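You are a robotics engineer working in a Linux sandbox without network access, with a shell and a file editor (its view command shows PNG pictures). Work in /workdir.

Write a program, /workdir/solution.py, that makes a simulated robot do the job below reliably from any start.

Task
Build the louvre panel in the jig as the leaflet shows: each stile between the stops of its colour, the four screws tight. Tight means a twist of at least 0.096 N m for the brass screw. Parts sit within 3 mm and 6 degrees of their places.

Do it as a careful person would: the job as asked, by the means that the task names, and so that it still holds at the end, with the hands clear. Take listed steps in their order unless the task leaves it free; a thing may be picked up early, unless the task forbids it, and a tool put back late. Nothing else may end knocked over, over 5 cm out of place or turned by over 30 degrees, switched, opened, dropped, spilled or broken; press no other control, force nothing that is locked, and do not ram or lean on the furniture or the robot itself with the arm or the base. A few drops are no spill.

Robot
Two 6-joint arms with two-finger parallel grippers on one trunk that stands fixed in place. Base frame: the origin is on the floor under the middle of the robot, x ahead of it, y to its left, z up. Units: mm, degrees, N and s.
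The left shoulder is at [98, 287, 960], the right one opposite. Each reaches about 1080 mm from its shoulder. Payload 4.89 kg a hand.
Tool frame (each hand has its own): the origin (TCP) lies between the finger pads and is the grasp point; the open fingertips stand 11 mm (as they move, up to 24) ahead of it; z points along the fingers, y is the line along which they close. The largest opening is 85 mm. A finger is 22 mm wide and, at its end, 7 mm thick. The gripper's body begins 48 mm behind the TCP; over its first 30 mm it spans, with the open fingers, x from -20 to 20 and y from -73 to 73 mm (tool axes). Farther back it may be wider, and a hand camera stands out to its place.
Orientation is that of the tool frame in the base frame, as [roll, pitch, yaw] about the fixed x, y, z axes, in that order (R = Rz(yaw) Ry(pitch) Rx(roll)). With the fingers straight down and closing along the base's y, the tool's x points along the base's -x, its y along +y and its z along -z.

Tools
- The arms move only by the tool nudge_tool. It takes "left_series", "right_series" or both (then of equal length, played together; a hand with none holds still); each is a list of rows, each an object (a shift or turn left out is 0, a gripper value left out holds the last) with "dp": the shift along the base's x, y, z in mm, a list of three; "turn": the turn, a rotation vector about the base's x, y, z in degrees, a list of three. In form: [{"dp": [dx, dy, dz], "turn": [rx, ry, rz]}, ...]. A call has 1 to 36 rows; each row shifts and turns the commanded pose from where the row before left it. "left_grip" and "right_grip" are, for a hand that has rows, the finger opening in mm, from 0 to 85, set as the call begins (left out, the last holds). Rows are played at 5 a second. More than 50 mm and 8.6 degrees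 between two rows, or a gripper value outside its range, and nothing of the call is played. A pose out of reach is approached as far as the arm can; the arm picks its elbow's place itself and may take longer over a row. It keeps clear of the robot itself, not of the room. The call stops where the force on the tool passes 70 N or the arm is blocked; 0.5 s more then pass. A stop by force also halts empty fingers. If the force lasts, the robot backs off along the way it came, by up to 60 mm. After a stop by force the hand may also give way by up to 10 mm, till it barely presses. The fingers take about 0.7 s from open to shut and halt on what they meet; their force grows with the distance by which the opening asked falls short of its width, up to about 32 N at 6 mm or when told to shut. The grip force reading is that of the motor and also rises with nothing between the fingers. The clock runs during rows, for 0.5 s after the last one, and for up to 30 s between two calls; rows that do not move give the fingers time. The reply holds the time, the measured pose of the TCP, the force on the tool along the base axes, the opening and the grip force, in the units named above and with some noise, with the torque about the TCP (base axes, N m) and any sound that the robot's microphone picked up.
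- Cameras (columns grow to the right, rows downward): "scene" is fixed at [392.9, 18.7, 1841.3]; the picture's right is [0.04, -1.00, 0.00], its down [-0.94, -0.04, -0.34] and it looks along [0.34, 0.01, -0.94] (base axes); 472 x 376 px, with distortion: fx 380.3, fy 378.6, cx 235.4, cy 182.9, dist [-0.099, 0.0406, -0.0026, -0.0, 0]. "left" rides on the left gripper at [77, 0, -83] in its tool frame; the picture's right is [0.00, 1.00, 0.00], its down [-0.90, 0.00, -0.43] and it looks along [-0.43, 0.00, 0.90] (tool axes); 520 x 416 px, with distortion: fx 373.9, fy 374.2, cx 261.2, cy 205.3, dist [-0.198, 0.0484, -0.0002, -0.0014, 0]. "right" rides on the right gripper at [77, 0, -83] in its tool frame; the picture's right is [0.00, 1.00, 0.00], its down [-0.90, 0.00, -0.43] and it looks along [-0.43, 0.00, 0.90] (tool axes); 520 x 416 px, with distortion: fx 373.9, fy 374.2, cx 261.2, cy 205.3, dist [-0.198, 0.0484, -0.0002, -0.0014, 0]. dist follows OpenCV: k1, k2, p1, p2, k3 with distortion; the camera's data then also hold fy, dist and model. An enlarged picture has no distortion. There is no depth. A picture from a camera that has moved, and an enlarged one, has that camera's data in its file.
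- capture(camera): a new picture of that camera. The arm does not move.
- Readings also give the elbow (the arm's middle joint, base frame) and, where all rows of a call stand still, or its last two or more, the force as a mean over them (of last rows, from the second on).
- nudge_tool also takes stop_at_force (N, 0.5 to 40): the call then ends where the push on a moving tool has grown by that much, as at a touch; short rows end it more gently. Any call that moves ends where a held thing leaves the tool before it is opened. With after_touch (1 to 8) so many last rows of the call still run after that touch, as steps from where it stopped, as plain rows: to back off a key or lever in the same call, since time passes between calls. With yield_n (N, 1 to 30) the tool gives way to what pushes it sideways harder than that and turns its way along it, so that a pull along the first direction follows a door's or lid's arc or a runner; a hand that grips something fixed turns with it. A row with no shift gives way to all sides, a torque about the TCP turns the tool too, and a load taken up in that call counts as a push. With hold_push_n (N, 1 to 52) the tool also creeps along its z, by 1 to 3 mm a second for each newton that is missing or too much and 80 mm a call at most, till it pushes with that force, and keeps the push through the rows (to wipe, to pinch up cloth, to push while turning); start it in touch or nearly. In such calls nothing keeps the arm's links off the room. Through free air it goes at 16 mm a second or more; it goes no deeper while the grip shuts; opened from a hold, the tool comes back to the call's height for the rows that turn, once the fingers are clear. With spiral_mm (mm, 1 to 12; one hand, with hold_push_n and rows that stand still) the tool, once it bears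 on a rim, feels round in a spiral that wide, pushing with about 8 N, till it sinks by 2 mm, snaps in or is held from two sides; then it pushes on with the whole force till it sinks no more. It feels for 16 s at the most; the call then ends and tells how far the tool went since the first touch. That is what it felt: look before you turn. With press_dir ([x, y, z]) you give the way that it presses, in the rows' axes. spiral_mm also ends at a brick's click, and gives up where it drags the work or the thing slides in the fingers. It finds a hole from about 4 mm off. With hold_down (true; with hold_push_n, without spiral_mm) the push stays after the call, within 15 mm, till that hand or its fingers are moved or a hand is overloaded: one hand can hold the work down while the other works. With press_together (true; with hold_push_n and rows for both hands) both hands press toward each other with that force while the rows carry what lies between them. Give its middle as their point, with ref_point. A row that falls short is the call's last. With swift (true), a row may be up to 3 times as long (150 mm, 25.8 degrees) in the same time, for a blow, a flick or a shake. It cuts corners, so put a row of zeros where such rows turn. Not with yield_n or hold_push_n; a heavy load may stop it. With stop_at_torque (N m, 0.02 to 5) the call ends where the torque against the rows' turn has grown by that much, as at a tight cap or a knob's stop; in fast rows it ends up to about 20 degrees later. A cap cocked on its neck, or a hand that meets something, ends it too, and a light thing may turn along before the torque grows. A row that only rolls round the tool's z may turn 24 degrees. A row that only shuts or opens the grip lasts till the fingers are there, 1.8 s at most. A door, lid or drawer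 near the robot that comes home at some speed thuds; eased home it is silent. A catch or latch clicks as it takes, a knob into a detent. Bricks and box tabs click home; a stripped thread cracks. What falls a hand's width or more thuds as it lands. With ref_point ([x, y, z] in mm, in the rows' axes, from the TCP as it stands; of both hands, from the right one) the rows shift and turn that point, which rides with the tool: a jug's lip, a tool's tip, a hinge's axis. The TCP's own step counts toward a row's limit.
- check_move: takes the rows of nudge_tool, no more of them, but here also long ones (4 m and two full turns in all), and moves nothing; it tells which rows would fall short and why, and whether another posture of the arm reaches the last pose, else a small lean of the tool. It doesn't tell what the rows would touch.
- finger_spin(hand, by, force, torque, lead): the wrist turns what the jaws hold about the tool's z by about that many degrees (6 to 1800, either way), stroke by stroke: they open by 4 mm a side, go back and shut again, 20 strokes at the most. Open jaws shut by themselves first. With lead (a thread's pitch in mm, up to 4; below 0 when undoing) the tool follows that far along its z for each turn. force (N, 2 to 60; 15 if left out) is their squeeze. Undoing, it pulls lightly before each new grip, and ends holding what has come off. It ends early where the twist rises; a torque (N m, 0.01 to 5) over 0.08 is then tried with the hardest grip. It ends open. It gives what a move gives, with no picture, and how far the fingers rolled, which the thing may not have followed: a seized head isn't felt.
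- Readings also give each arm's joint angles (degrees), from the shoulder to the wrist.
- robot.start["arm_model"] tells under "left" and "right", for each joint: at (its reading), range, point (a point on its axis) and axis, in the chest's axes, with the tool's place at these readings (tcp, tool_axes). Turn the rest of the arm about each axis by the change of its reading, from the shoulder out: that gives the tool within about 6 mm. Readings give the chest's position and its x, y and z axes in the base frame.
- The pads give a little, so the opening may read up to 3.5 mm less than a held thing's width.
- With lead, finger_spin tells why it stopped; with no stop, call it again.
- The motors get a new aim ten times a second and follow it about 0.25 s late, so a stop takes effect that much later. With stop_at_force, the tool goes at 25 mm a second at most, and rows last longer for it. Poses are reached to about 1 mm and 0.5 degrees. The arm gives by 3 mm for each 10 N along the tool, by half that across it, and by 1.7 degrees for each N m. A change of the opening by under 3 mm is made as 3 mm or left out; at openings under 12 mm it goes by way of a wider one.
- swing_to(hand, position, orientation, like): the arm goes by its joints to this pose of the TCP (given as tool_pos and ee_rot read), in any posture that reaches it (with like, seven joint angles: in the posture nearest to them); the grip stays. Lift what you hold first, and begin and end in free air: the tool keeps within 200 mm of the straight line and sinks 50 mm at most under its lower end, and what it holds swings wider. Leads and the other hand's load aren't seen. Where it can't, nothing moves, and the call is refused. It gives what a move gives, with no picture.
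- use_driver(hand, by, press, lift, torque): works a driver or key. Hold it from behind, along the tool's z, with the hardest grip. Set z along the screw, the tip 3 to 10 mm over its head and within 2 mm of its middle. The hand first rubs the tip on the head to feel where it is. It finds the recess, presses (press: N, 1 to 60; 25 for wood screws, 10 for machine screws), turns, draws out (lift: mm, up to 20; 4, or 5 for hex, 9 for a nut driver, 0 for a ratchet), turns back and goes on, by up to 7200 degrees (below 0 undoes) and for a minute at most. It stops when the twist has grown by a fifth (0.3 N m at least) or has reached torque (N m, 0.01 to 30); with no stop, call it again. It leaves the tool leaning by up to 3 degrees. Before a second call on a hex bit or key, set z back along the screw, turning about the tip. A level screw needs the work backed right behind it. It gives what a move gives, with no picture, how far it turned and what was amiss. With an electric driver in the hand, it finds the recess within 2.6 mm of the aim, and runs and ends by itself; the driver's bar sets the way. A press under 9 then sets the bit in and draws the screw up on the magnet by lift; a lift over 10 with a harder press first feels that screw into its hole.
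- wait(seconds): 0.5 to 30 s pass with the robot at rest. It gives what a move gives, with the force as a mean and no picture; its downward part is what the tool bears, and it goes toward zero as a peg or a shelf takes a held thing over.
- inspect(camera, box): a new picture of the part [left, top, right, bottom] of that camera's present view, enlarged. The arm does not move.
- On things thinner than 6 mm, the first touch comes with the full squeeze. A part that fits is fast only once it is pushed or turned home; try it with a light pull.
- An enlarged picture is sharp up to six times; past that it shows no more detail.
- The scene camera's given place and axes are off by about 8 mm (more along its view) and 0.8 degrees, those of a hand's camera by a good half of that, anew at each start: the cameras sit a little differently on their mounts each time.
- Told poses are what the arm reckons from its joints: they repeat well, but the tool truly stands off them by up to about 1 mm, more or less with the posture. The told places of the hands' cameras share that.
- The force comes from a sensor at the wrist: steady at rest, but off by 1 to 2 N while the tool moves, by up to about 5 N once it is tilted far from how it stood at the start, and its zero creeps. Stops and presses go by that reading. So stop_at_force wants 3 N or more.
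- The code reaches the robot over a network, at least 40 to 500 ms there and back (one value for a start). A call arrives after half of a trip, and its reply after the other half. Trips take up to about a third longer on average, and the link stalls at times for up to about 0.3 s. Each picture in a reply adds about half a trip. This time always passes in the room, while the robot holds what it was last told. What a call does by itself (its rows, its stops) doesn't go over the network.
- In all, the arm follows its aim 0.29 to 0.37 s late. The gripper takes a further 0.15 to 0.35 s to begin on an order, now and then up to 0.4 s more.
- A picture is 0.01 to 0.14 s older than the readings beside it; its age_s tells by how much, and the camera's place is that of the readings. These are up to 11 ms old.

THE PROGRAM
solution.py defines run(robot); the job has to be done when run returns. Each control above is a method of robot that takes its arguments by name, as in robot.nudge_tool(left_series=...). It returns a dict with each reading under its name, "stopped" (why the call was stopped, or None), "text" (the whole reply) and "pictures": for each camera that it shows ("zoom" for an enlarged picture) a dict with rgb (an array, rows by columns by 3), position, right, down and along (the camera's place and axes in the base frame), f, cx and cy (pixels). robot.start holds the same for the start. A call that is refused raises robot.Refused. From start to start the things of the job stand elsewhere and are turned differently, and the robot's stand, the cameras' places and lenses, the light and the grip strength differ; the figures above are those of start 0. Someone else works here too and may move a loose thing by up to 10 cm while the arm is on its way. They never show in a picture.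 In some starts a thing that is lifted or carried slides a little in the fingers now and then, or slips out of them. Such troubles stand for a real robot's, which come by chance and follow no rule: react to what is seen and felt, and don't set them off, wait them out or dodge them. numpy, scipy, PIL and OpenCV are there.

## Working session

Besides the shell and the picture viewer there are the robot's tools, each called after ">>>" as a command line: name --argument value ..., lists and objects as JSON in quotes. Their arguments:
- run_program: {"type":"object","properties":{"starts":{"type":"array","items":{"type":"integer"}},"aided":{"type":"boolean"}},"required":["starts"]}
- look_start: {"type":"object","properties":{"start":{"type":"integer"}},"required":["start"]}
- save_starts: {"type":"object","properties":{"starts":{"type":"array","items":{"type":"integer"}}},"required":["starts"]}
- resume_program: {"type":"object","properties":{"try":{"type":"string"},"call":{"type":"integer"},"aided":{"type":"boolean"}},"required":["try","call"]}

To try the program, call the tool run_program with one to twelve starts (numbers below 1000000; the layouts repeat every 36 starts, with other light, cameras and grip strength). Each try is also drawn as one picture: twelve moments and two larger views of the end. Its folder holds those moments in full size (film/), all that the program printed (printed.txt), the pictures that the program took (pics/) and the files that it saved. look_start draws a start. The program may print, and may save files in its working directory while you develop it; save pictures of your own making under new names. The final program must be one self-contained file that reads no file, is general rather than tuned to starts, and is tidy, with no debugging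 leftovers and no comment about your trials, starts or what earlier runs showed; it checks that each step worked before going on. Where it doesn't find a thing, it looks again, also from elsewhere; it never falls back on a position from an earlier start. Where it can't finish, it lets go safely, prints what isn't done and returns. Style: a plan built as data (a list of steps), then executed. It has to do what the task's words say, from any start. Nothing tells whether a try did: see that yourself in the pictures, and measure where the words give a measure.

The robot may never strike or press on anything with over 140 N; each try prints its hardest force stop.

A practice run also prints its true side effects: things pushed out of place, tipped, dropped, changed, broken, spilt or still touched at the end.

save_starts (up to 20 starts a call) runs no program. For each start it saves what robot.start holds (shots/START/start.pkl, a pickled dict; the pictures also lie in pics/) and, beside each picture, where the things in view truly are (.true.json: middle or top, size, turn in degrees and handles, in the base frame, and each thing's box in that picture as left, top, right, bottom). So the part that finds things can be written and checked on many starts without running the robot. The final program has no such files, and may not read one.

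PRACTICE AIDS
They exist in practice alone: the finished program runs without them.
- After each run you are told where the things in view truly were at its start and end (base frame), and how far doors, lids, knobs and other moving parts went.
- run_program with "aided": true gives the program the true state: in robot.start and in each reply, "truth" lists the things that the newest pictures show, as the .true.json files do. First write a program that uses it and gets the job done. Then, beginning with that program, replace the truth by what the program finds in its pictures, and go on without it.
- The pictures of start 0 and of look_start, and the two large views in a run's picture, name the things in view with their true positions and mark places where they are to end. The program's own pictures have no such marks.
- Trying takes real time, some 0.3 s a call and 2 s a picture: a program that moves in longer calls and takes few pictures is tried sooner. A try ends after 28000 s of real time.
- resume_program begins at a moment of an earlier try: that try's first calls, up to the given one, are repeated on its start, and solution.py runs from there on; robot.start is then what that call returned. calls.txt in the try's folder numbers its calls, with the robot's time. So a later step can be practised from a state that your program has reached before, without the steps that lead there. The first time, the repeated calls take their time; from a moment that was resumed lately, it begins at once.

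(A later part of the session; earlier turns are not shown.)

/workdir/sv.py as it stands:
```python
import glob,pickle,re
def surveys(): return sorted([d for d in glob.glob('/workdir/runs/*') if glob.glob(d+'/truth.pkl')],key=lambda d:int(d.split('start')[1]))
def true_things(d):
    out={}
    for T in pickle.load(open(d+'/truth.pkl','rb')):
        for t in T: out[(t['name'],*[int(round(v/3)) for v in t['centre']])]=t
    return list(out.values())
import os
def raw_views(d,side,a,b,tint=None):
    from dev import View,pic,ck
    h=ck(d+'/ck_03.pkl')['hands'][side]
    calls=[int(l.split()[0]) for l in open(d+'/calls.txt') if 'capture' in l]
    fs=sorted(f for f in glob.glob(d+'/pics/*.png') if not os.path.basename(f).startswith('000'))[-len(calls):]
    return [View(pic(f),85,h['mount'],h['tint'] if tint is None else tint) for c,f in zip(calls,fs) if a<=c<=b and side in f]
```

```bash
cd /workdir && cat src/50_shop* src/35_find* 
```

```text
# ---------------------------------------------------------------- getting to know the bench

WOODWORK = ["red stile", "blue stile", "rail 1", "rail 2", "bead 1", "bead 2"]
SLATS = [f"slat {k}" for k in range(1, 7)]
RIGHT_SIDE = [(20, -20), (20, -290), (20, -540)]  # the spots that show the jig and the bench to its right
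GLANCES = [(0, 0), (70, 90), (-70, -90), (-70, 110), (90, -70)]  # where a search looks instead, try by try


class Shop:
    """The two hands and what they know of the bench."""

    def __init__(self, robot):
        self.robot, self.world = robot, World()
        self.left, self.right = Hand(robot, "left", self.world), Hand(robot, "right", self.world)
        self.left.other, self.right.other = self.right, self.left
        self.seated = set()  # the names of the parts that are in their places
        self.misses = {}  # how far a part was off its place the last time
        self.jig_cleared = False  # whether the jig's plate may serve to lay a part on for a while
        self.block_in_use = True  # whether screws are left in the screw block
        self.driver_home = None  # where the driver stood
        self.tries = 0  # how often the present step has failed

    def spot(self, x, y, z=0.0):
        """A point given in the jig's frame."""
        return apply(self.right.jig, (x, y, z))

    def park(self, hand):
        hand.travel(shift(520, 400 * SIDE[hand.side], 1080) @ FINGERS_DOWN, None if hand.load else 85.0)

    def set_up(self):
        """Finds the jig and calibrates both hand cameras on it."""
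        world = self.world
        world.put("unknown", block((700, 1500), (-900, 900), (BENCH, BENCH + 260)), np.eye(4))
        self.park(self.left)
        for centre in ((800, 0), (800, -200), (800, 150), (700, 0)):
            share, jig, _ = find_jig(self.right.look_at((*centre, PLATE), 420), centre)
            if share > 0.6:
                break
        else:
            raise Trouble("the jig is not to be seen")
        self.right.jig = jig
        world.put("unknown", block((-250, 600), (-900, 900), (0, 55)), jig)
        world.put("jig", JIG, jig)
        world.put("wall", block((-900, 700), (670, 900), (-800, 1000)), jig)
        world.put("leaflet", block((150, 500), (-330, 330), (0, 260)), jig)
        world.put("tools", block((-150, 200), (430, 620), (0, 220)), jig)
        for hand in (self.right, self.left):
            self.calibrate(hand)
            self.park(hand)
        world.put("jig", JIG, self.right.jig)
        world.drop("unknown")
        views = [self.left.look_at(self.spot(120, 250), 400), self.right.look_at(self.spot(120, -130), 400)]
        (score, foot), = Plan(views, 0, self.spot(250, 0), (200, 450)).scan(LEAFLET_FOOT, range(-40, 41, 2), 1)
        note("leaflet", score, foot)  # dev
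        if score > 0.6:
            world.put("leaflet", block((-3, 150), (-235, 235), (0, 335)), foot @ turn(y=35))

    def calibrate(self, hand):
        jig, pictures, hand.tint = self.right.jig, [], np.ones(3)
        for x, y, yaw, far, gap in ((0, 0, 0, 350, 85), (-20, 110, -60, 260, 35), (-20, -110, -60, 260, 55),
                                    (-20, -110, 60, 260, 20), (-20, 110, 60, 260, 45)):
            pictures.append(hand.look_at(apply(jig, (x, y, 10)), far, yaw, grip=gap))
        _, jig, along = fit_jig(pictures[0], jig)
        for view in pictures:
            view.pose = view.told @ shift(z=along)
        hand.mount, hand.jig, quality = calibrate(pictures, jig)
        note("calibrated", hand.side, hand.mount, hand.jig, quality)  # dev
        if quality < 0.75:
            raise Trouble(f"the {hand.side} camera does not agree with the jig")
        hand.tint = tint_from(pictures[0], hand.jig)

    def overview(self, hand, spots, far=420):
        """Views of these spots of the bench; each new try looks from a little elsewhere."""
        self.park(hand.other)
        dx, dy = GLANCES[self.tries % len(GLANCES)]
        views = [hand.look_at(self.spot(x + dx, min(y + dy, 480)), far) for x, y in spots]
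        [keep("survey", view) for view in views]  # dev
        return views

    def search(self, names, views, centre, half):
        """Finds anew those of the named things that are neither in their places nor in a hand."""
        world = self.world
        loose = [name for name in names if name not in {*self.seated, self.left.held, self.right.held}]
        last = {name: world.poses.pop(name, world.lost.get(name)) for name in loose if name in {*world.poses, *world.lost}}
        for kind, group in itertools.groupby(loose, kind_of):
            group, others = list(group), world.on_bench()
            found = kind.search(views, self.spot(*centre), half, others, len(group), [last[n] for n in group if n in last])
            moves = [[min(distance(last[name], T)[0], 150) if name in last else 150 + rank for T in found]
                     for rank, name in enumerate(group)]
            for row, column in zip(*linear_sum_assignment(moves)):
                world.put(group[row], kind.shape, found[column])
                note("found", group[row], found[column])  # dev
        world.lost.update({name: T for name, T in last.items() if name not in world.poses})

    def survey_woodwork(self):
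        views = self.overview(self.right, RIGHT_SIDE)
        self.search(WOODWORK, views, (40, -260), (300, 500))
        return views

    def survey_supplies(self):
        """Finds what stands to the left of the jig: the drivers in their block, the slats, the screw block."""
        world = self.world
        views = self.overview(self.left, [(0, 290), (90, 460)])
        if self.left.held != "driver":
            views.append(self.left.look_at(self.spot(60, 500, 200), 300, tilt=25))
            self.search(["driver"], views, (50, 480), (240, 200))
        if "driver" in world.poses:
            top = world.poses["driver"]
            guesses = [flat(*top[:2, 3], BENCH, yaw_of(top) + yaw) @ shift(-HOLDER) for yaw in (0, 180)]
            fit = max((Fit(TOOL_BLOCK, T, views, (5, 5, 0, 0, 0, 12), [(DRIVER, top)]) for T in guesses), key=lambda fit: fit.share)
            note("tool block", fit.share, fit.pose)  # dev
            if fit.share > 0.55:
                world.drop("tools")
                world.put("tool block", TOOL_BLOCK, fit.pose)
                world.put("hand driver", block((-19, 19), (-19, 19), (70, 198)), fit.pose @ shift(-HOLDER))
        self.search([*SLATS, "comb", "screw block"], views, (50, 390), (330, 240))
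        if "comb" not in world.poses and all(name in world.poses and name not in self.seated for name in SLATS):
            middle = np.mean([world.poses[name][:2, 3] for name in SLATS], 0)
            world.put("comb", COMB, flat(*middle, BENCH, yaw_of(world.poses[SLATS[0]]) + 90))
        return views

    def hunt(self, hand, name, overview):
        """Finds a part that may have fallen and lie anyhow: where it was last, else where its colour shows."""
        world, shape = self.world, kind_of(name).shape
        hue, family = ("white", SLATS) if name in SLATS else ("brown", WOODWORK)
        last = [T for T in (world.poses.pop(name, None), world.lost.get(name)) if T is not None]
        alike = [(world.shapes[other], world.poses[other]) for other in family if other in world.poses]
        plan = Plan(overview, 20, self.spot(20, 200 * SIDE[hand.side]), (240, 460), 4.0, alike)
        patches = plan.scan(outline(hue, 130, 12, 16), range(0, 180, 10), 2, 100.0)
        searched = []
        for T in [*last, *(T for score, T in patches if score > 0.2)]:
            centre = np.r_[T[:2, 3], BENCH + 30]
            if all(np.linalg.norm(centre - spot) > 70 for spot in searched):
                searched.append(centre)
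                views = [hand.look_at(centre, 340, heading(hand.side, centre) + yaw, 24) for yaw in (-50, 0, 50)]
                pose = find_fallen(shape, hue, views, centre, world.on_bench(), alike)
                [keep("hunt " + name, view, T=pose, centre=centre, world=dict(world.poses)) for view in views]  # dev
                note("HUNT", name, centre, pose)  # dev
                if pose is not None:
                    world.lost[name] = pose
                    return world.put(name, shape, pose)
        raise Trouble(f"the {name} is not to be seen")

    def locate(self, hand, name, survey):
        """The pose of a loose part, from a close look at it."""
        world, kind = self.world, kind_of(name)
        if self.tries or name not in world.poses:
            overview = survey()
            if name not in world.poses or name in world.lost or self.tries > 2:
                self.hunt(hand, name, overview)
        T = world.poses[name]
        yaw = (yaw_of(T) + 90 * (1 + (name in WOODWORK))) % 180 - 90
        view = hand.look_at(T[:3, 3], 260, yaw, 15, (0, 180, -180, -30, 30, -60, 60, -90, 90))
        keep("pre " + name, view, T=T)  # dev
        if not world.refit(name, [view], kind.slack):
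            raise Trouble(f"the {name} is not where it was")
        T = world.poses[name]
        if kind.shape in (BEAD, SLAT) and T[2, 2] < 0:
            T = T @ turn(x=180)
        world.poses[name] = bead_way_round(T, view) if kind.shape is BEAD else T
        return world.poses[name]

    def free_spots(self, length, width):
        """Poses on the bench or on the jig's plate where a bar of this size has room, the handiest first."""
        jig, plan = self.right.jig, Plan(self.overview(self.right, RIGHT_SIDE), 0, self.spot(20, -300), (320, 480), 3.0)
        patch = np.array(list(itertools.product(np.linspace(-0.5, 0.5, 24) * (length + 16), np.linspace(-0.5, 0.5, 6) * (width + 26), [0])))
        spots = np.array([jig @ flat(x, y, BENCH - PLATE, yaw)
                          for x in range(-140, 201, 17) for y in range(-600, -190, 17) for yaw in range(0, 180, 15)])
        spots = spots[plan.at("green", spread_out(spots, patch)).mean(1) > 0.93]
        if self.jig_cleared:
            spots = np.array([*spots, *(jig @ flat(x, y, 0, 90) for x in (-20, 0, 20, 40) for y in (0, -20))])
        room = gaps_to(spread_out(shift(z=9) @ spots, patch), np.zeros(len(patch)), self.world.on_bench())
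        order = np.argsort(np.abs(spots[:, 0, 3] - jig[0, 3] + 20) / 40 - np.minimum(room, 9))
        return spots[order][room[order] > 1]


# ---------------------------------------------------------------- finding things by colour

def ramp(value, low, high):
    return np.clip((value - low) / (high - low), 0, 1)


def tint_from(view, jig):
    """The gains that give the bench in front of the jig its usual colour. The view has none applied."""
    spots = apply(jig, list(itertools.product(range(-152, -134, 3), range(-170, 171, 5), (BENCH - PLATE,))))
    colours = view.sample(view.project(spots[view.sees(spots)])[None])[0]
    r, g, b = np.median(colours[colours.max(1) <= np.percentile(colours.max(1), 30)], 0)
    gains = np.array([0.82 * g / r, 1.0, 0.81 * g / b])
    return gains / gains.min()


def hues(rgb):
    """How much each pixel looks like each of the colours that matter here, from 0 to 1."""
    r, g, b = (rgb[..., k] + 8.0 for k in range(3))
    warm, cool = np.log(r / g), np.log(b / g)
    lit = ramp(np.maximum(np.maximum(r, g), b), 45, 75)
    speck = cv2.morphologyEx(cool + 0.3 * warm, cv2.MORPH_BLACKHAT, np.ones((13, 13), np.uint8))
    red = ramp(warm + cool, 0.15, 0.4) * ramp(warm, 0.2, 0.35) * lit
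    return {"red": red,
            "blue": ramp(cool, 0.15, 0.35) * ramp(warm, 0.1, 0.0) * lit,
            "brown": ramp(warm, 0.25, 0.32) * (1 - red),
            "yellow": ramp(cool, -0.9, -1.2) * ramp(warm, 0.55, 0.4) * lit,
            "green": ramp(warm, -0.03, -0.12) * ramp(cool, 0.12, 0.05),
            "wood": np.maximum(ramp(warm, 0.03, 0.1) * ramp(cool, -0.17, -0.27), ramp(r, 240, 255)),
            "brass": ramp(speck, 0.04, 0.22) * ramp(cool, -0.3, -0.5) * ramp(warm, 0.62, 0.5),
            "white": ramp(np.abs(warm - 0.03), 0.13, 0.07) * ramp(cool, -0.24, -0.17) * ramp(cool, 0.15, 0.08) * lit}


class Relief:
    """The height of the known things' tops, or of the bench, over an area."""

    def __init__(self, things, centre, reach, swell=0.0):
        self.corner, steps = np.array(centre[:2]) - reach, np.arange(0, 2 * reach + 2, 2.0)
        floor = np.stack(np.broadcast_arrays(self.corner[0] + steps[:, None], self.corner[1] + steps, BENCH), -1)
        eye, shares = np.array([*centre[:2], 1e6]), np.ones(len(steps) ** 2)
        for shape, T in things:
            back = inverse(T)
            shares = np.minimum(shares, shape.meets(apply(back, eye), apply(back, floor.reshape(-1, 3))))
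        self.heights = np.float32(eye[2] + shares * (BENCH - eye[2])).reshape(len(steps), -1)
        self.heights = cv2.dilate(self.heights, cv2.getStructuringElement(cv2.MORPH_ELLIPSE, (int(swell) | 1,) * 2))

    def __call__(self, points):
        cells = np.clip(np.round((points[..., :2] - self.corner) / 2), 0, len(self.heights) - 1).astype(int)
        return self.heights[cells[..., 0], cells[..., 1]]


def level_bench(points):
    return np.full(points.shape[:-1], BENCH)


class Plan:
    """Views redrawn from straight above, true to scale for whatever lies so high over the ground."""

    def __init__(self, views, height, centre, half, cell=2.0, others=(), ground=level_bench):
        self.ground, self.cell, self.centre = ground, cell, np.array(centre[:2], float)
        xs, ys = (c + np.arange(-(h // cell), h // cell + 1) * cell for c, h in zip(centre, half))
        spots = np.stack(np.meshgrid(xs, ys), -1)
        self.points = np.dstack([spots, ground(spots) + height])
        layers = []
        for view in views:
            pixels = view.project(self.points)
            seen = view.inside(pixels) & (view.sample(pixels, view.free(others)) > 0.9)
            layers.append((hues(view.sample(pixels)), seen))
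        self.seen = sum(seen.astype(np.float32) for _, seen in layers)
        self.hue = {name: np.float32(sum(maps[name] * seen for maps, seen in layers) / np.maximum(self.seen, 1)) ** 2
                    for name in layers[0][0]}

    def at(self, hue, points):
        cells = np.round((points[..., :2] - self.points[0, 0, :2]) / self.cell).astype(int)
        return self.hue[hue][tuple(np.clip(cells[..., 1 - k], 0, self.seen.shape[k] - 1) for k in (0, 1))]

    def scan(self, pattern, yaws, count, apart=20.0):
        """The best poses on the ground for a pattern of (hue, weight, [(xs, ys), ...]) patches, as (score, pose) pairs."""
        rows, cols = self.seen.shape
        size = int(np.hypot(rows, cols)) | 1
        pad = int(max(np.abs(patches).max() for _, _, patches in pattern) / self.cell) + 2
        size += 2 * pad
        total = sum(max(weight, 0) for _, weight, _ in pattern)
        peaks = []
        for yaw in yaws:
            R = turn(z=yaw)[:2, :2]
            warp = np.c_[R, (np.array([cols, rows]) - 1) / 2 - R @ np.full(2, (size - 1) / 2)]
            sums = {name: cv2.integral(cv2.warpAffine(self.hue[name], warp, (size, size), flags=cv2.WARP_INVERSE_MAP + 1),
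                                       sdepth=cv2.CV_32F) for name in {name for name, _, _ in pattern}}
            score = np.zeros((size - 2 * pad,) * 2, np.float32)
            for name, weight, patches in pattern:
                bounds = np.floor(np.sort(patches) / self.cell + 0.999).astype(int) + pad
                area = np.prod(bounds[..., 1] - bounds[..., 0], 1).sum()
                for xs, ys in bounds:
                    for (x, y), sign in zip(itertools.product(xs, ys), (1, -1, -1, 1)):
                        score += sums[name][y:y + len(score), x:x + len(score)] * (sign * weight / area / total)
            for _ in range(count):
                _, best, _, spot = cv2.minMaxLoc(score)
                xy = self.centre + R @ (np.array(spot) + pad - (size - 1) / 2) * self.cell
                peaks.append((best, xy, yaw))
                cv2.circle(score, spot, int(apart / self.cell), -1.0, -1)
        found = []
        for best, xy, yaw in sorted(peaks, key=lambda peak: -peak[0]):
            if len(found) < count and all(np.linalg.norm(xy - T[:2, 3]) > apart for _, T in found):
                found.append((best, flat(*xy, self.ground(xy), yaw)))
        return found


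def both_ends(xs, ys):
    return [(xs, ys), ((-xs[0], -xs[1]), ys)]


def both_sides(xs, ys):
    return [(xs, ys), (xs, (-ys[0], -ys[1]))]


JIG_PATTERN = [("red", 1, both_sides((-119, -79), (137, 153))), ("blue", 1, both_sides((79, 119), (137, 153))),
               ("red", -0.4, both_sides((-75, -60), (137, 153))), ("blue", -0.4, both_sides((123, 138), (137, 153)))]
LEAFLET_FOOT = [("white", 1, [((3, 14), (-190, 190))]), ("white", -1, [((-14, -3), (-190, 190))])]


def fit_jig(view, guess):
    """For a camera that is not calibrated: the share of edges found, the jig's pose, and the camera's offset along its view."""
    fits = []
    for along in (-12, -4, 4, 12):
        view.pose = view.told @ shift(z=along)
        fit = Fit(JIG, guess, [view], (12, 12, 3, 0.6, 0.6, 3))
        fits.append((fit.share, flat(*fit.pose[:2, 3], PLATE, yaw_of(fit.pose)), along + fit.pose[2, 3] - PLATE))
    return max(fits, key=lambda fit: fit[0])


def find_jig(view, centre):
    peaks = Plan([view], PLATE + 42 - BENCH, centre, (330, 400)).scan(JIG_PATTERN, range(0, 360, 4), 3)
    return max((fit_jig(view, above(T, PLATE - BENCH)) for _, T in peaks), key=lambda fit: fit[0])


def outline(hue, length, width, rim=8):
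    """The pattern of a bar in one colour, with a rim in others."""
    x, y = length / 2, width / 2
    return [(hue, 1, [((-x, x), (-y, y))]), (hue, -0.3, both_ends((x + 3, x + 3 + rim), (-y, y))),
            (hue, -0.5, both_sides((-x, x), (y + 3, y + 3 + rim)))]


def stile_pattern(colour):
    return [(colour, 1, both_ends((105, 133), (-14, 3))), ("brown", 0.3, [((-100, 100), (-14, 14))]),
            ("brown", 0.2, both_ends((105, 135), (6, 14)))]


def lies_clear(shape, T, things):
    """Whether the middle line of a shape at this pose stays outside these things."""
    spine = (shape.low[0] + shape.high[0]) / 2 + np.outer(np.linspace(-0.4, 0.4, 9), [shape.size[0], 0, 0])
    return gaps_to(apply(T, spine)[None], np.zeros(9), things)[0] > 1.0


class Kind:
    """A sort of thing: its shape, how it rests on the bench, and its pattern from above at height top."""

    def __init__(self, shape, rest, pattern, top, slack, period=180, flips=(0,), cell=2.0):
        self.shape, self.rest, self.pattern, self.top = shape, rest, pattern, top
        self.slack, self.period, self.flips, self.cell = slack, period, flips, cell

    def fit(self, guess, views, others):
        """The best fit near a guess, of those for each way round."""
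        fits = [Fit(self.shape, moved(guess, dr=(0, 0, flip)), views, self.slack, others) for flip in self.flips]
        return max(fits, key=lambda fit: fit.share)

    def guesses(self, views, centre, half, count, others=(), ground=level_bench):
        plan = Plan(views, self.top, centre, half, self.cell, others, ground)
        peaks = plan.scan(self.pattern, range(0, self.period, 3 if self.cell > 1 else 15), count, 16.0)
        return [(score, T @ self.rest) for score, T in peaks]

    def search(self, views, centre, half, others, count, hints):
        """Up to so many things of this sort in an area or at the hinted poses, clear of the other things."""
        guesses = self.guesses(views, centre, half, 2 * count + 12)
        guesses = [T for score, T in guesses if score > 0.25 and lies_clear(self.shape, T, others)]
        fits = [self.fit(T, views, others) for T in [*hints, *guesses[:2 * count + 3]]]
        found = []
        for fit in sorted(fits, key=lambda fit: -fit.share - fit.support):
            clear = lies_clear(self.shape, fit.pose, [*others, *((self.shape, T) for T in found)])
            if clear and fit.share > 0.6 and fit.support > 0.45 and len(found) < count:
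                found.append(fit.pose)
        return found


FALLEN_SLACK = np.array([10, 8, 8, 12, 4, 4])
CROSS = [("yellow", 1, [((-17, 17), (-17, 17))]), ("yellow", -0.6, [((-5, 5), (-1, 1)), ((-1, 1), (-5, 5))])]
KINDS = {
    "red stile": Kind(STILE["red"], shift(z=18), stile_pattern("red"), 36, (6, 6, 2, 0.3, 0.3, 3), 360),
    "blue stile": Kind(STILE["blue"], shift(z=18), stile_pattern("blue"), 36, (6, 6, 2, 0.3, 0.3, 3), 360),
    "rail": Kind(RAIL, shift(z=18), outline("brown", 165, 30), 36, (10, 12, 2, 0.3, 0.3, 5)),
    "bead": Kind(BEAD, shift(z=14), outline("brown", 270, 30), 18, (10, 6, 5, 0.5, 2, 3)),
    "slat": Kind(SLAT, shift(z=27), outline("white", 169, 7), 46, (8, 6, 1, 2, 0.3, 3)),
    "comb": Kind(COMB, shift(), outline("wood", 196, 126), 22, (10, 8, 0, 0, 0, 4)),
    "screw block": Kind(SCREW_BLOCK, shift(), outline("wood", 190, 32), 15, (8, 8, 0, 0, 0, 4)),
    "driver": Kind(DRIVER, shift(z=226.5), CROSS, 226.5, (4, 4, 1, 0.5, 0.5, 10), 90, range(0, 180, 18), 1.0),
    "screw": Kind(SCREW, shift(z=3.4) @ turn(y=83), outline("brass", 22, 5, 3), 3, (0, 3, 4, 14, 0, 0), 180, (0, 180), 1.0),
}


def kind_of(name):
    return KINDS[name.rstrip(" 0123456789")]


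def resting_poses(size, things, centre, reach=126):
    """Poses all round a point in which a bar of this size would rest on the things, and points along its middle line."""
    length, width, height = size
    steps, marks = np.arange(-reach, reach + 1, 7.0), np.linspace(-0.47, 0.47, 16) * length
    x, y, yaw = (a.ravel() for a in np.meshgrid(centre[0] + steps, centre[1] + steps, np.radians(np.arange(0, 180, 5))))
    poses = np.tile(np.eye(4), (len(x), 1, 1))
    poses[:, :2, 3], poses[:, :2, 0] = np.c_[x, y], np.c_[np.cos(yaw), np.sin(yaw)]
    ground = Relief(things, centre, reach + length / 2, max(width / 2 - 6, 0))(spread_out(poses, np.outer(marks, (1, 0, 0))))
    grades = (ground[:, None, 8:] - ground[:, :8, None]) / (marks[8:] - marks[:8, None])
    middles = (ground[:, :8, None] - grades * marks[:8, None]).reshape(len(x), -1)
    best = np.arange(len(x)), middles.argmax(1)
    poses[:, :3, :3] = Rotation.from_euler("yz", np.c_[-np.arctan(grades.reshape(len(x), -1)[best]), yaw]).as_matrix()
    poses[:, 2, 3] = middles[best] + height / 2
    return poses, spread_out(poses, np.outer(marks, (1, 0, 0)))


def find_fallen(shape, hue, views, centre, things, alike):
    """The pose of a bar of this hue that lies anyhow near a point, or None. Things that are alike in hue are known already."""
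    fits = []
    for R in (np.eye(4), turn(x=90)):
        size = np.abs(shape.size @ R[:3, :3])
        poses, lines = resting_poses(size, things, centre)
        scores = np.zeros(len(poses))
        for view in views:
            signs = view.free() * (hues(view.rgb)[hue] * (1.1 + 0.9 * view.free(alike)) - 1)
            pixels = view.project(lines).reshape(-1, 37 * 16, 2)
            signs = view.sample(pixels, cv2.GaussianBlur(signs, (0, 0), 1 + size[1] / 5)) * view.inside(pixels)
            scores += signs.reshape(len(poses), -1).sum(1)
        for _ in range(5):
            k = scores.argmax()
            first = max((Fit(shape, poses[k] @ R @ turn(x=roll), views, FALLEN_SLACK, things) for roll in (0, -22, 22)),
                        key=lambda fit: fit.score)
            fits += [Fit(shape, first.pose @ half, views, FALLEN_SLACK / 2, things) for half in HALF_TURNS]
            note("  fallen", scores[k] / 16 / len(views), poses[k] @ R, first.share, *[fit.score for fit in fits[-4:]])  # dev
            scores[np.linalg.norm(lines - lines[k], axis=2).max(1) < 22] = -np.inf
    fits = [fit for fit in fits if fit.share > 0.55 and lies_clear(shape, fit.pose, things)]
    return max(fits, key=lambda fit: fit.score).pose if fits else None


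def bead_way_round(T, view):
    """A bead's pose, turned end for end if its holes show on the other side."""
    def brightness(y):
        points = apply(T, [(-HOLE_X, y, 4), (HOLE_X, y, 4)])
        return view.sample(view.project(points)[None])[0].sum(1)[view.sees(points)].sum()
    return T if brightness(HOLE_Y) <= brightness(-HOLE_Y) else T @ turn(z=180)
```

```bash
cd /workdir && cat src/55_wood*; grep -n -B3 -A25 "class Rounded" src/20_shapes.py; grep -n -A12 "^DRIVER" src/20_shapes.py; cat sv2.py devlib.py
```

```text
# ---------------------------------------------------------------- picking up and setting down

def grasp_pose(width, low, offset, tilt, flip):
    """The tool's pose in a part's frame: across its y, leaning along it, the pads' lowest corner at height low."""
    lean = np.radians(tilt)
    anchor = shift(offset, 0, low + 8 * np.cos(lean) + 11 * abs(np.sin(lean)))
    return anchor @ turn(z=flip) @ turn(y=-tilt) @ FINGERS_DOWN @ shift(z=8 - fingertip(width))


def bar_grasps(shape, T, depths, offsets, tilts, lean=0):
    """(cost, width, grasp) options across a bar that lies at this pose; the first depths and offsets are liked best."""
    R = upright(T)
    _, width, height = np.abs(shape.size @ R[:3, :3]).round()
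    depths = [height - 0.9, height - 3] if height < 12 else depths
    return [(abs(tilt - lean) / 8 + abs(abs(offset) - abs(offsets[0])) / 12 + 2.5 * rank, width,
             R @ turn(z=flip) @ grasp_pose(width, height / 2 - depth, offset, tilt, 0))
            for rank, depth in enumerate(depths) for flip in (0, 180) for tilt in tilts for offset in offsets]


def choose_grasp(hand, name, options, seats, rise=60.0, T=None):
    """Of (cost, width, grasp) options, the best one where the part is, or at T, and at some seat: (width, opening, grasp)."""
    best, T = (NO_WAY, None), hand.world.poses[name] if T is None else T
    for width in sorted({option[1] for option in options}):
        costs, _, grasps = (np.array(part) for part in zip(*[option for option in options if option[1] == width]))
        if len(seats):
            costs = costs + np.min([hand.price(seat @ grasps, width + 4, (name,), rise) for seat in seats], 0)
        for snag in hand.world.snags:
            costs = costs + 8 * (np.linalg.norm((T @ grasps)[:, :3, 3] - snag, axis=1) < 15)
        for spare, extra in ((10, 0.0), (5, 1.5)):
            total = costs + extra + hand.price(T @ grasps, width + spare, (name,), rise)
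            if total.min() < best[0]:
                best = total.min(), (width, width + spare, grasps[total.argmin()])
    note("grasp", name, best[0], *(best[1] or ()))  # dev
    return best[1]


def way_out(tool):
    """The steepest way up between the pads of a tool at this pose."""
    across = tool[:3, 1]
    return unit((0, 0, 1.001) - across * across[2])


def between_pads(measured, grasp):
    """A load's pose in the tool frame: as measured, but square and midway between the pads."""
    (x, _, z), (_, pitch, _) = difference(inverse(grasp), measured)
    return moved(inverse(grasp), (x, 0, z), (0, pitch, 0))


def take(hand, name, choice, slack, rise=60.0, touch=False):
    """Grips a thing as chosen, after a last look from above, and lifts it. With touch, feels for the bench first."""
    if choice is None:
        raise Trouble(f"there is no way to grip the {name}")
    world, (width, opening, grasp) = hand.world, choice
    up = way_out(world.poses[name] @ grasp)
    hand.travel(moved(world.poses[name] @ grasp, rise * up), opening)
    view = hand.look()
    keep("hover " + name, view, T=world.poses[name])  # dev
    if not world.refit(name, [view], slack):
        raise Trouble(f"the {name} has been moved")
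    goal = world.poses[name] @ grasp
    hand.settle(moved(goal, np.round(rise * up)))
    if not hand.slide((4 * touch - rise) * up, 6.0) and touch:
        hand.slide((0, 0, -7), 3.0, 1.0)
    if distance(hand.pose, goal)[0] < 3.2:
        hand.grip(0)
    note("gripped", hand.gap, hand.force, np.r_[difference(goal, hand.pose)])  # dev
    if abs(hand.gap - width) > 3.5:
        world.snags.append(goal[:3, 3])
        hand.grip(max(opening, hand.gap + 5))
        hand.line(moved(hand.aim, rise * up), 15)
        raise Trouble(f"the fingers did not close on the {name}")
    hand.held, hand.load = name, (world.shapes[name], between_pads(inverse(hand.pose) @ world.poses[name], grasp))
    world.drop(name)
    world.lost.pop(name, None)
    if hand.line(above(hand.aim, 15), 5) or hand.line(above(hand.aim, rise - 15), 15):
        raise Trouble(f"the {name} did not come up")


def fit_slid(hand, tool, views, slack):
    """The fit of a hand's load, with its tool at this pose. If need be, it is sought further down between the pads."""
    shape, held = hand.load
    best = Fit(shape, tool @ held, views, slack)
    if min(best.share, best.support) < 0.7:
        pinch, enough = tool @ shift(z=fingertip(hand.gap) - 5), best.share + best.support + 0.25
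        for sag, swing in itertools.product(np.arange(5) * slack[2], (0, -8, 8, -16, 16)):
            T = moved(pinch, -sag * way_out(tool), swing * tool[:3, 1]) @ inverse(pinch) @ tool @ held
            fit = Fit(shape, T, views, slack)
            if fit.share + fit.support > enough:
                best, enough = fit, fit.share + fit.support + 0.05
    return best


def check_load(hand, view, slack):
    """Brings the load's pose in the fingers up to date from a view of the hand's own camera."""
    shape, held = hand.load
    fit = fit_slid(hand, view.tool, [view], slack)
    keep("load " + hand.held, view, T=fit.pose)  # dev
    note("load", hand.gap, fit.share, fit.support, np.r_[difference(view.tool @ held, fit.pose)])  # dev
    if fit.share < 0.5:
        raise Trouble(f"the {hand.held} has shifted in the fingers")
    hand.load = shape, inverse(view.tool) @ fit.pose
    view.blinds[1] = shape, fit.pose


def best_seat(hand, seats, rise=60.0):
    """The number of the seat that the hand reaches best with its load."""
    prices = hand.price(np.array(seats) @ inverse(hand.load[1]), hand.gap + 4, rise=rise)
    if prices.min() >= NO_WAY:
        raise Trouble(f"the {hand.held} cannot be brought to its place as it is held")
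    return prices.argmin()


def lower(hand, goal, mouth):
    """Lowers the load to the goal's height, most gently between the two heights of mouth. Tells how far short it stays.

    A part that is caught at one end turns in the fingers at a light push, so a twist ends the descent too."""
    stages = (mouth[0], 6.0, 3.0), (mouth[1], 3.5, 0.5), (5, 6.0, 3.0), (-4, 6.0, 1.0)
    idle, before, short = hand.torque, np.inf, hand.pose[2, 3] - goal[2, 3]
    while 1.0 < short < before - 1.2 and np.linalg.norm(hand.torque - idle) < 0.25:
        height, force, step = next(stage for stage in stages if short > stage[0] + 2)
        met = hand.slide((0, 0, height - short), force, step)
        before, short = short, hand.pose[2, 3] - goal[2, 3]
        note("down", met, hand.force, hand.torque - idle, np.r_[difference(goal, hand.pose)])  # dev
    return short


def leave(hand, rise=60.0):
    """Lets go of the load where it stands, and draws the fingers off it."""
    shape, held = hand.load
    hand.world.put(hand.held, shape, hand.pose @ held)
    hand.release(hand.gap + 6)
    hand.line(moved(hand.aim, rise * way_out(hand.aim)), 15)


def set_down(hand, seats):
    """Sets the load down gently, at the best of these poses."""
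    goal = seats[best_seat(hand, seats)] @ inverse(hand.load[1])
    hand.travel(above(goal, 60))
    if not hand.slide((0, 0, -52), 4.0):
        hand.slide((0, 0, -14), 3.0, 1.0)
    note("set down", hand.held, hand.force, goal, np.r_[difference(goal, hand.pose)])  # dev
    leave(hand)


# ---------------------------------------------------------------- stiles, rails and beads

GRIP_SLACK = (1.5, 3, 1, 0.3, 0.3, 1)
LOAD_SLACK = (6, 0.4, 5, 0.4, 6, 0.4)
SEARCH = [(0, 0), (-1, 0), (1, 0), (0, 1), (0, -1), (0, 0), (-2, 0), (2, 0)]  # the shifts tried where a part does not go in


def woodwork_grasps(shape, T, depths=(25, 18, 12)):
    return bar_grasps(shape, T, depths, np.array([0, -1, 1, -2, 2, -3, 3]) * 0.08 * shape.size[0], range(-40, 41, 8))


def lay_aside(shop, name, seats=()):
    """Lays a part on a free spot from where it can be brought to one of the seats.

    One that does not lie the right way up is set down on an edge, so that it tips over onto its next face."""
    hand, world, shape = shop.right, shop.world, kind_of(name).shape
    T = world.poses[name] if hand.held != name else FINGERS_DOWN @ hand.load[1]
    R = upright(T)
    length, width, height = np.abs(shape.size @ R[:3, :3])
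    tipping = R[2, 2] < 0.5
    spots = shop.free_spots(length, width + 30 * tipping)
    if hand.held != name:
        take(hand, name, choose_grasp(hand, name, woodwork_grasps(shape, T, (10,) if tipping else (18, 12)), ()), GRIP_SLACK)
    tilt = tipping * (np.degrees(np.arctan2(width, height)) + 7)
    lift = (width * np.sin(np.radians(tilt)) + height * np.cos(np.radians(tilt))) / 2
    rolls = [side * tilt for side in (-1, 1) if (turn(x=90 * side) @ inverse(R))[2, 2] > -0.5] if tipping else [0]
    rests = np.array([spot @ flat(0, 0, lift, yaw) @ turn(x=roll) @ inverse(R) for spot in spots for yaw in (0, 180) for roll in rolls])
    if not len(rests):
        raise Trouble(f"there is no room on the bench for the {name}")
    prices = hand.price(rests @ inverse(hand.load[1]), hand.gap + 6) + np.linspace(0, 3, len(rests))
    rests = rests[np.argsort(prices)]
    if len(seats) and not tipping:
        options = woodwork_grasps(shape, np.eye(4), (18,))
        tried = rests[::max(1, len(rests) // 60)][:40]
        rests = list(itertools.islice((T for T in tried if choose_grasp(hand, name, options, seats, T=T)), 3)) or rests
    set_down(hand, rests[:3])
    if tipping:
        world.lost[name] = world.poses.pop(name)


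def pick_woodwork(shop, name, seats):
    hand = shop.right
    for _ in range(4):
        T = shop.locate(hand, name, shop.survey_woodwork)
        choice = choose_grasp(hand, name, woodwork_grasps(kind_of(name).shape, T), seats) if upright(T)[2, 2] > 0.5 else None
        if choice is not None:
            return take(hand, name, choice, GRIP_SLACK)
        lay_aside(shop, name, seats)
    raise Trouble(f"the {name} does not come to lie where it can be taken")


def clear_jig(shop):
    """Looks for the woodwork, and moves what lies on the jig to the bench."""
    hand, world = shop.right, shop.world
    if hand.held:
        lay_aside(shop, hand.held)
    overview = shop.survey_woodwork()
    for name in WOODWORK:
        if name not in world.poses:
            shop.hunt(hand, name, overview)
    for name in WOODWORK:
        if np.all(np.abs(apply(inverse(hand.jig) @ world.poses[name], world.shapes[name].skin)[:, :2]) < (118, 150), 1).any():
            shop.locate(hand, name, shop.survey_woodwork)
            lay_aside(shop, name)
    shop.jig_cleared = True


def between_stiles(shop, y, z):
    """The pose midway between the stiles as they lie, at y along the panel and z over the plate."""
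    near, far = (apply(shop.world.poses[name], (x, 5, 0))[:2] for name, x in (("red stile", -y), ("blue stile", y)))
    return flat(*(near + far) / 2, PLATE + z, np.degrees(np.arctan2(*(far - near)[::-1])))


def stile_seats(shop, side):
    return [shop.right.jig @ flat(90 * side, 0, 18, 90 * side)]


def rail_seats(shop, side):
    return [between_stiles(shop, 120 * side, 18) @ turn(z=flip) for flip in (0, 180)]


def bead_seats(shop, side):
    return [shop.world.poses["blue stile" if side > 0 else "red stile"] @ shift(z=22)]


def view_panel(shop, stiles=True):
    """Looks at the whole panel and, unless told not to, brings the stiles' poses up to date."""
    view = shop.right.look_at(shop.spot(0, 0, 30), 300)
    keep("panel", view)  # dev
    for name in sorted(shop.seated & {"red stile", "blue stile"}) if stiles else ():
        shop.world.refit(name, [view], (2, 1, 2, 0.2, 0.2, 0.5))
    return view


def panel_offset(shop, view):
    """How far off its known place the panel shows from here. What the hand holds shows just as far off."""
    world, offsets = shop.world, [(np.inf, np.zeros(3))]
    for name in ("red stile", "blue stile"):
        fit = Fit(world.shapes[name], world.poses[name], [view], (2, 1.5, 2, 0.3, 0.3, 0.2), world.things(skip=(name,)))
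        note("offset", name, fit.share, fit.spread, difference(world.poses[name], fit.pose)[0])  # dev
        if fit.share > 0.6:
            offsets.append((fit.spread[0], difference(world.poses[name], fit.pose)[0]))
    return shift(*min(offsets, key=lambda offset: offset[0])[1])


def snug_down(hand, goal, out, mouth):
    """Lowers a stile or a bead a little inboard, then brings it against the jig's outer stops. Tells how far short it stays."""
    hand.settle(above(moved(goal, -2 * out), hand.pose[2, 3] - goal[2, 3]))
    short = lower(hand, goal, mouth)
    if short > 4.5:
        return short
    hand.line(above(hand.aim, 2), 2)
    hand.slide(5 * out, 3.0, 0.5)
    note("against", hand.force, np.r_[difference(goal, hand.pose)])  # dev
    return lower(hand, goal, mouth)


def miss_of(T, seat, reach):
    """How far a part's two ends, so far from its middle, are off their places."""
    ends = [(-reach, 0, 0), (reach, 0, 0)]
    return apply(T, ends) - apply(seat, ends)


def fit_woodwork(shop, name, seats_of, side):
    hand, world = shop.right, shop.world
    shop.park(shop.left)
    if hand.held:
        lay_aside(shop, hand.held)
    pick_woodwork(shop, name, seats_of(shop, side))
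    way = best_seat(hand, seats_of(shop, side))
    seat = seats_of(shop, side)[way]
    along, out = seat[:3, 0], -seat[:3, 1]
    for dx, dy in SEARCH:
        hand.travel(above(seat @ inverse(hand.load[1]), 62))
        view = hand.look()
        check_load(hand, view, LOAD_SLACK)
        best_seat(hand, [seat])
        if seats_of is rail_seats:
            goal = panel_offset(shop, view) @ seat @ shift(dx, dy) @ inverse(hand.load[1])
            hand.settle(above(goal, 62))
            short = lower(hand, goal, (39, 28))
        else:
            goal = seat @ shift(1.5 * dx - shop.misses.get(name, 0.0), dy) @ inverse(hand.load[1])
            short = snug_down(hand, goal, out, (46, 38) if seats_of is stile_seats else (11, 4))
        if short < 2.2:
            break
        hand.line(above(hand.aim, 62 - short), 10)
    else:
        raise Trouble(f"the {name} does not go down into its place")
    leave(hand)
    view = view_panel(shop, stiles=seats_of is not bead_seats)
    if not world.refit(name, [view], (4, 3, 2, 0.5, 1, 1.5)):
        raise Trouble(f"the {name} is not to be seen in its place")
    miss = miss_of(world.poses[name], seats_of(shop, side)[way], HOLE_X)
    note("MISS", name, miss.ravel())  # dev
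    allowed = 1.5 + 0.15 * shop.tries if seats_of is bead_seats else 2.3
    if abs(miss.mean(0) @ along) > allowed or np.abs(miss).max() > 2.5:
        shop.misses[name] = shop.misses.get(name, 0.0) + np.clip(0.7 * miss.mean(0) @ along, -1, 1)
        raise Trouble(f"the {name} is not quite in its place")
    shop.seated.add(name)
72-        return cut.mids[outer], cut.halves[outer]
73-
74-
75:class Rounded(Shape):
76-    """A shape whose first box has rounded edges. These show only where they form its outline."""
77-    RADIUS = 5.0
78-
79-    def pieces(self, eye):
80-        edges, core = [], np.array([self.low[0] + self.RADIUS, self.high[0] - self.RADIUS])
81-        for axis, ends in itertools.product(range(3), itertools.product((0, 1), repeat=2)):
82-            across = np.delete(np.arange(3), axis)
83-            way = eye[across] - core[ends, across]
84-            for a in np.arctan2(*way[::-1]) + np.array([-1, 1]) * np.arccos(min(self.RADIUS / np.hypot(*way), 1)):
85-                normal, edge = np.array([np.cos(a), np.sin(a)]), core.copy()
86-                edge[:, across] = core[ends, across] + self.RADIUS * normal
87-                edges += [edge] * all((normal > 0) == ends)
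88-        outline, (mids, halves) = Shape(edges, [], 6.0), super().pieces(eye)
89-        return np.vstack([mids, outline.mids]), np.vstack([halves, outline.halves])
90-
91-
92-def loop(points):
93-    return [(points[k - 1], points[k]) for k in range(len(points))]
94-
95-
96-def rectangle(xs, ys, z):
97-    return loop([(xs[0], ys[0], z), (xs[1], ys[0], z), (xs[1], ys[1], z), (xs[0], ys[1], z)])
98-
99-
100-def circle(x, y, z, radius, sides=8):
exec(open('/workdir/th.py').read().split('import copy')[0])
import json
from PIL import Image
from sv import surveys,true_things
def pic(path):
    j=json.load(open(path[:-4]+'.json'));j['rgb']=np.array(Image.open(path).convert('RGB'));return j
def replay(d,quiet=True):
    "redo the survey's vision on its saved pictures; returns the shop and the views by call number"
    global note,keep
    keep=lambda *a,**k:None
    if quiet: note=lambda *a:None
    shop=shifted(d+'/ck_01.pkl',0,0)
    calls=[int(l.split()[0]) for l in open(d+'/calls.txt') if 'capture' in l]
    fs=sorted(f for f in glob.glob(d+'/pics/*.png') if not os.path.basename(f).startswith('000'))[-len(calls):]
    V={}
    for h,first in((shop.right,len(calls)-21),(shop.left,len(calls)-16)):
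        h.tint=tint_from(View(pic(fs[first]),85,h.mount,np.ones(3)),h.jig)
        V.update({k-len(calls)+22:View(pic(f),85,h.mount,h.tint) for k,f in enumerate(fs) if h.side in f})
    queue=[V[k] for k in range(13,19)]
    for h in(shop.left,shop.right): h.look_at=lambda *a,**k:queue.pop(0)
    shop.survey_supplies();shop.survey_woodwork()
    for h in(shop.left,shop.right): del h.look_at
    return shop,V
NEED=WOODWORK+SLATS+['comb','screw block','driver','tool block']
def check(d):
    shop,V=replay(d);P=shop.world.poses;tt=true_things(d);bad=[]
    pickle.dump(({k:named(v) for k,v in shop.world.shapes.items()},P),open(d+'/redo.pkl','wb'))
    for k in NEED:
        if k not in P: bad.append(k);continue
        key={'driver':'electric cross screwdriver','comb':'slat comb','slat':'louvre slat'}.get(k.split()[0],k)
        ts=[t for t in tt if t['name']==key]
        if len(ts)>=(6 if 'louvre' in key else 1):
            t=min(ts,key=lambda t:np.hypot(*(P[k][:2,3]-t['centre'][:2])));e=np.hypot(*(P[k][:2,3]-t['centre'][:2]));a=(yaw_of(P[k])-t['yaw']+90)%180-90
            if e>4 or(abs(a)>3 and 'louvre' not in key): bad.append((k,round(e),round(a)))
    return d[-2:],bad
def world(d):
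    shop=shifted(d+'/ck_03.pkl',0,0);S,P=pickle.load(open(d+'/redo.pkl','rb'))
    shop.world.poses=P;shop.world.shapes={k:unnamed(v) for k,v in S.items()};shop.world.lost={};return shop
def pmap(f,items):
    import multiprocessing as mp
    with mp.get_context('fork').Pool(min(8,os.cpu_count())) as p: return p.map(f,items,1)


import pickle,time,traceback,os
np.set_printoptions(precision=2,suppress=True,linewidth=200)
CALLS=[0];CLOCK=[0];LOG=[]
class Spy:
    def __init__(s,r): s._r=r;s.start=r.start;s.Refused=r.Refused;s.truth=r.start.get('truth')
    def __getattr__(s,n):
        f=getattr(s._r,n)
        def g(**k):
            r=f(**k);CALLS[0]+=1;CLOCK[0]=r.get('clock',CLOCK[0])
            if r.get('truth'): s.truth=r['truth']
            for key in r:
                if 'sound' in key or 'heard' in key: note('SOUND',r[key])
            if r.get('stopped') and 'stop_at_force' not in k: note('STOP',n,r['stopped'])
            return r
        return g
def note(*a):
    print('[%d %.0f]'%(CALLS[0],CLOCK[0]),*[pp(x) for x in a])
def pp(x):
    if isinstance(x,np.ndarray) and x.shape==(4,4): return '<%s r%s>'%(x[:3,3].round(1),Rotation.from_matrix(x[:3,:3]).as_euler('xyz',degrees=True).round(1))
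    if isinstance(x,(float,np.floating)): return '%.2f'%x
    return x
def keep(tag,view,**k):
    v=View.__new__(View);v.__dict__.update(view.__dict__);v.rgb=np.clip(view.rgb,0,255).astype(np.uint8);v.smooth=None
    v.blinds=[(s.__dict__,T) for s,T in view.blinds]
    pickle.dump((v.__dict__,k),open('v%04d_%s_%d.pkl'%(CALLS[0],tag.replace(' ','_'),len(LOG)),'wb'));LOG.append(0)
def named(s):
    for k,v in [*globals().items(),*(('STILE["%s"]'%k,v) for k,v in STILE.items())]:
        if v is s: return k
    return s.__dict__
def unnamed(v):
    if isinstance(v,str): return eval(v)
    s=Shape.__new__(Shape);s.__dict__.update(v);return s
def checkpoint(job,tag):
    d=dict(calls=CALLS[0],poses=job.world.poses,lost=job.world.lost,shapes={k:named(v) for k,v in job.world.shapes.items()},
        hands={h.side:dict(mount=h.mount,tint=h.tint,aim=h.aim,jig=h.jig,held=h.held,pose=h.pose,gap=h.gap,load=h.load and (named(h.load[0]),h.load[1])) for h in(job.left,job.right)},
        job={k:v for k,v in job.__dict__.items() if k not in('robot','world','left','right')})
    pickle.dump(d,open('ck_%s.pkl'%tag,'wb'))
def restore(job,path):
    d=pickle.load(open(path,'rb'));CALLS[0]=d['calls'];job.world.poses=d['poses'];job.world.lost=d.get('lost',{});job.jig_cleared=True
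    for k,v in d['shapes'].items(): job.world.shapes[k]=unnamed(v)
    for h in(job.left,job.right):
        h.__dict__.update(d['hands'][h.side])
        if h.load: h.load=unnamed(h.load[0]),h.load[1]
    job.__dict__.update(d['job'])
def run(robot):
    shop=Shop(Spy(robot));first=0;t0=time.process_time()
    if RESUME: restore(shop,RESUME[0]);first=RESUME[1]
    try:
        for number,step in list(enumerate(PLAN))[first:LAST]:
            if number in SKIP: continue
            STEP[0]=number;ok=attempt(shop,*step)
            if not ok:
                note('FAILED',number,step[0])
                if not GO_ON or number<5 or shop.left.held or shop.right.held: break
                shop.world.drop(step[2] if len(step)>2 else '')
            shop.right.rest();checkpoint(shop,'%02d'%(number+1));note('DONE',number,step[0],'tries',shop.tries,'cpu',time.process_time()-t0)
        else: note('ALL DONE')
    except Exception: traceback.print_exc(file=__import__('sys').stdout)
    print(' '*3000)
STEP=[0];DROPS={};RNG=np.random.default_rng(1)
_play=Hand.play
def chaos_play(self,poses,grip=None,**k):
    "dev only: lets the load fall during a travel. DROPS: step -> list of (travel count with load, share of the way)"
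    todo=DROPS.get(STEP[0])
    if todo and self.held and not k and sys._getframe(1).f_code.co_name=='travel' and len(poses)>3:
        n,share=todo[0]
        if n>0: todo[0]=(n-1,share)
        else:
            todo.pop(0);c=max(2,int(len(poses)*share));held=self.held
            if c>2: _play(self,poses[:c-2])
            self.held=None;_play(self,poses[c-2:c+1],self.gap+16);note('CHAOS drop',held,self.pose@self.load[1]);_play(self,[self.aim]*2);_play(self,[self.aim]*5,0);self.held=held
            self.mind_load();return True
    return _play(self,poses,grip,**k)
Hand.play=chaos_play
import sys
RESUME=None;LAST=99;SKIP=();GO_ON=False
```

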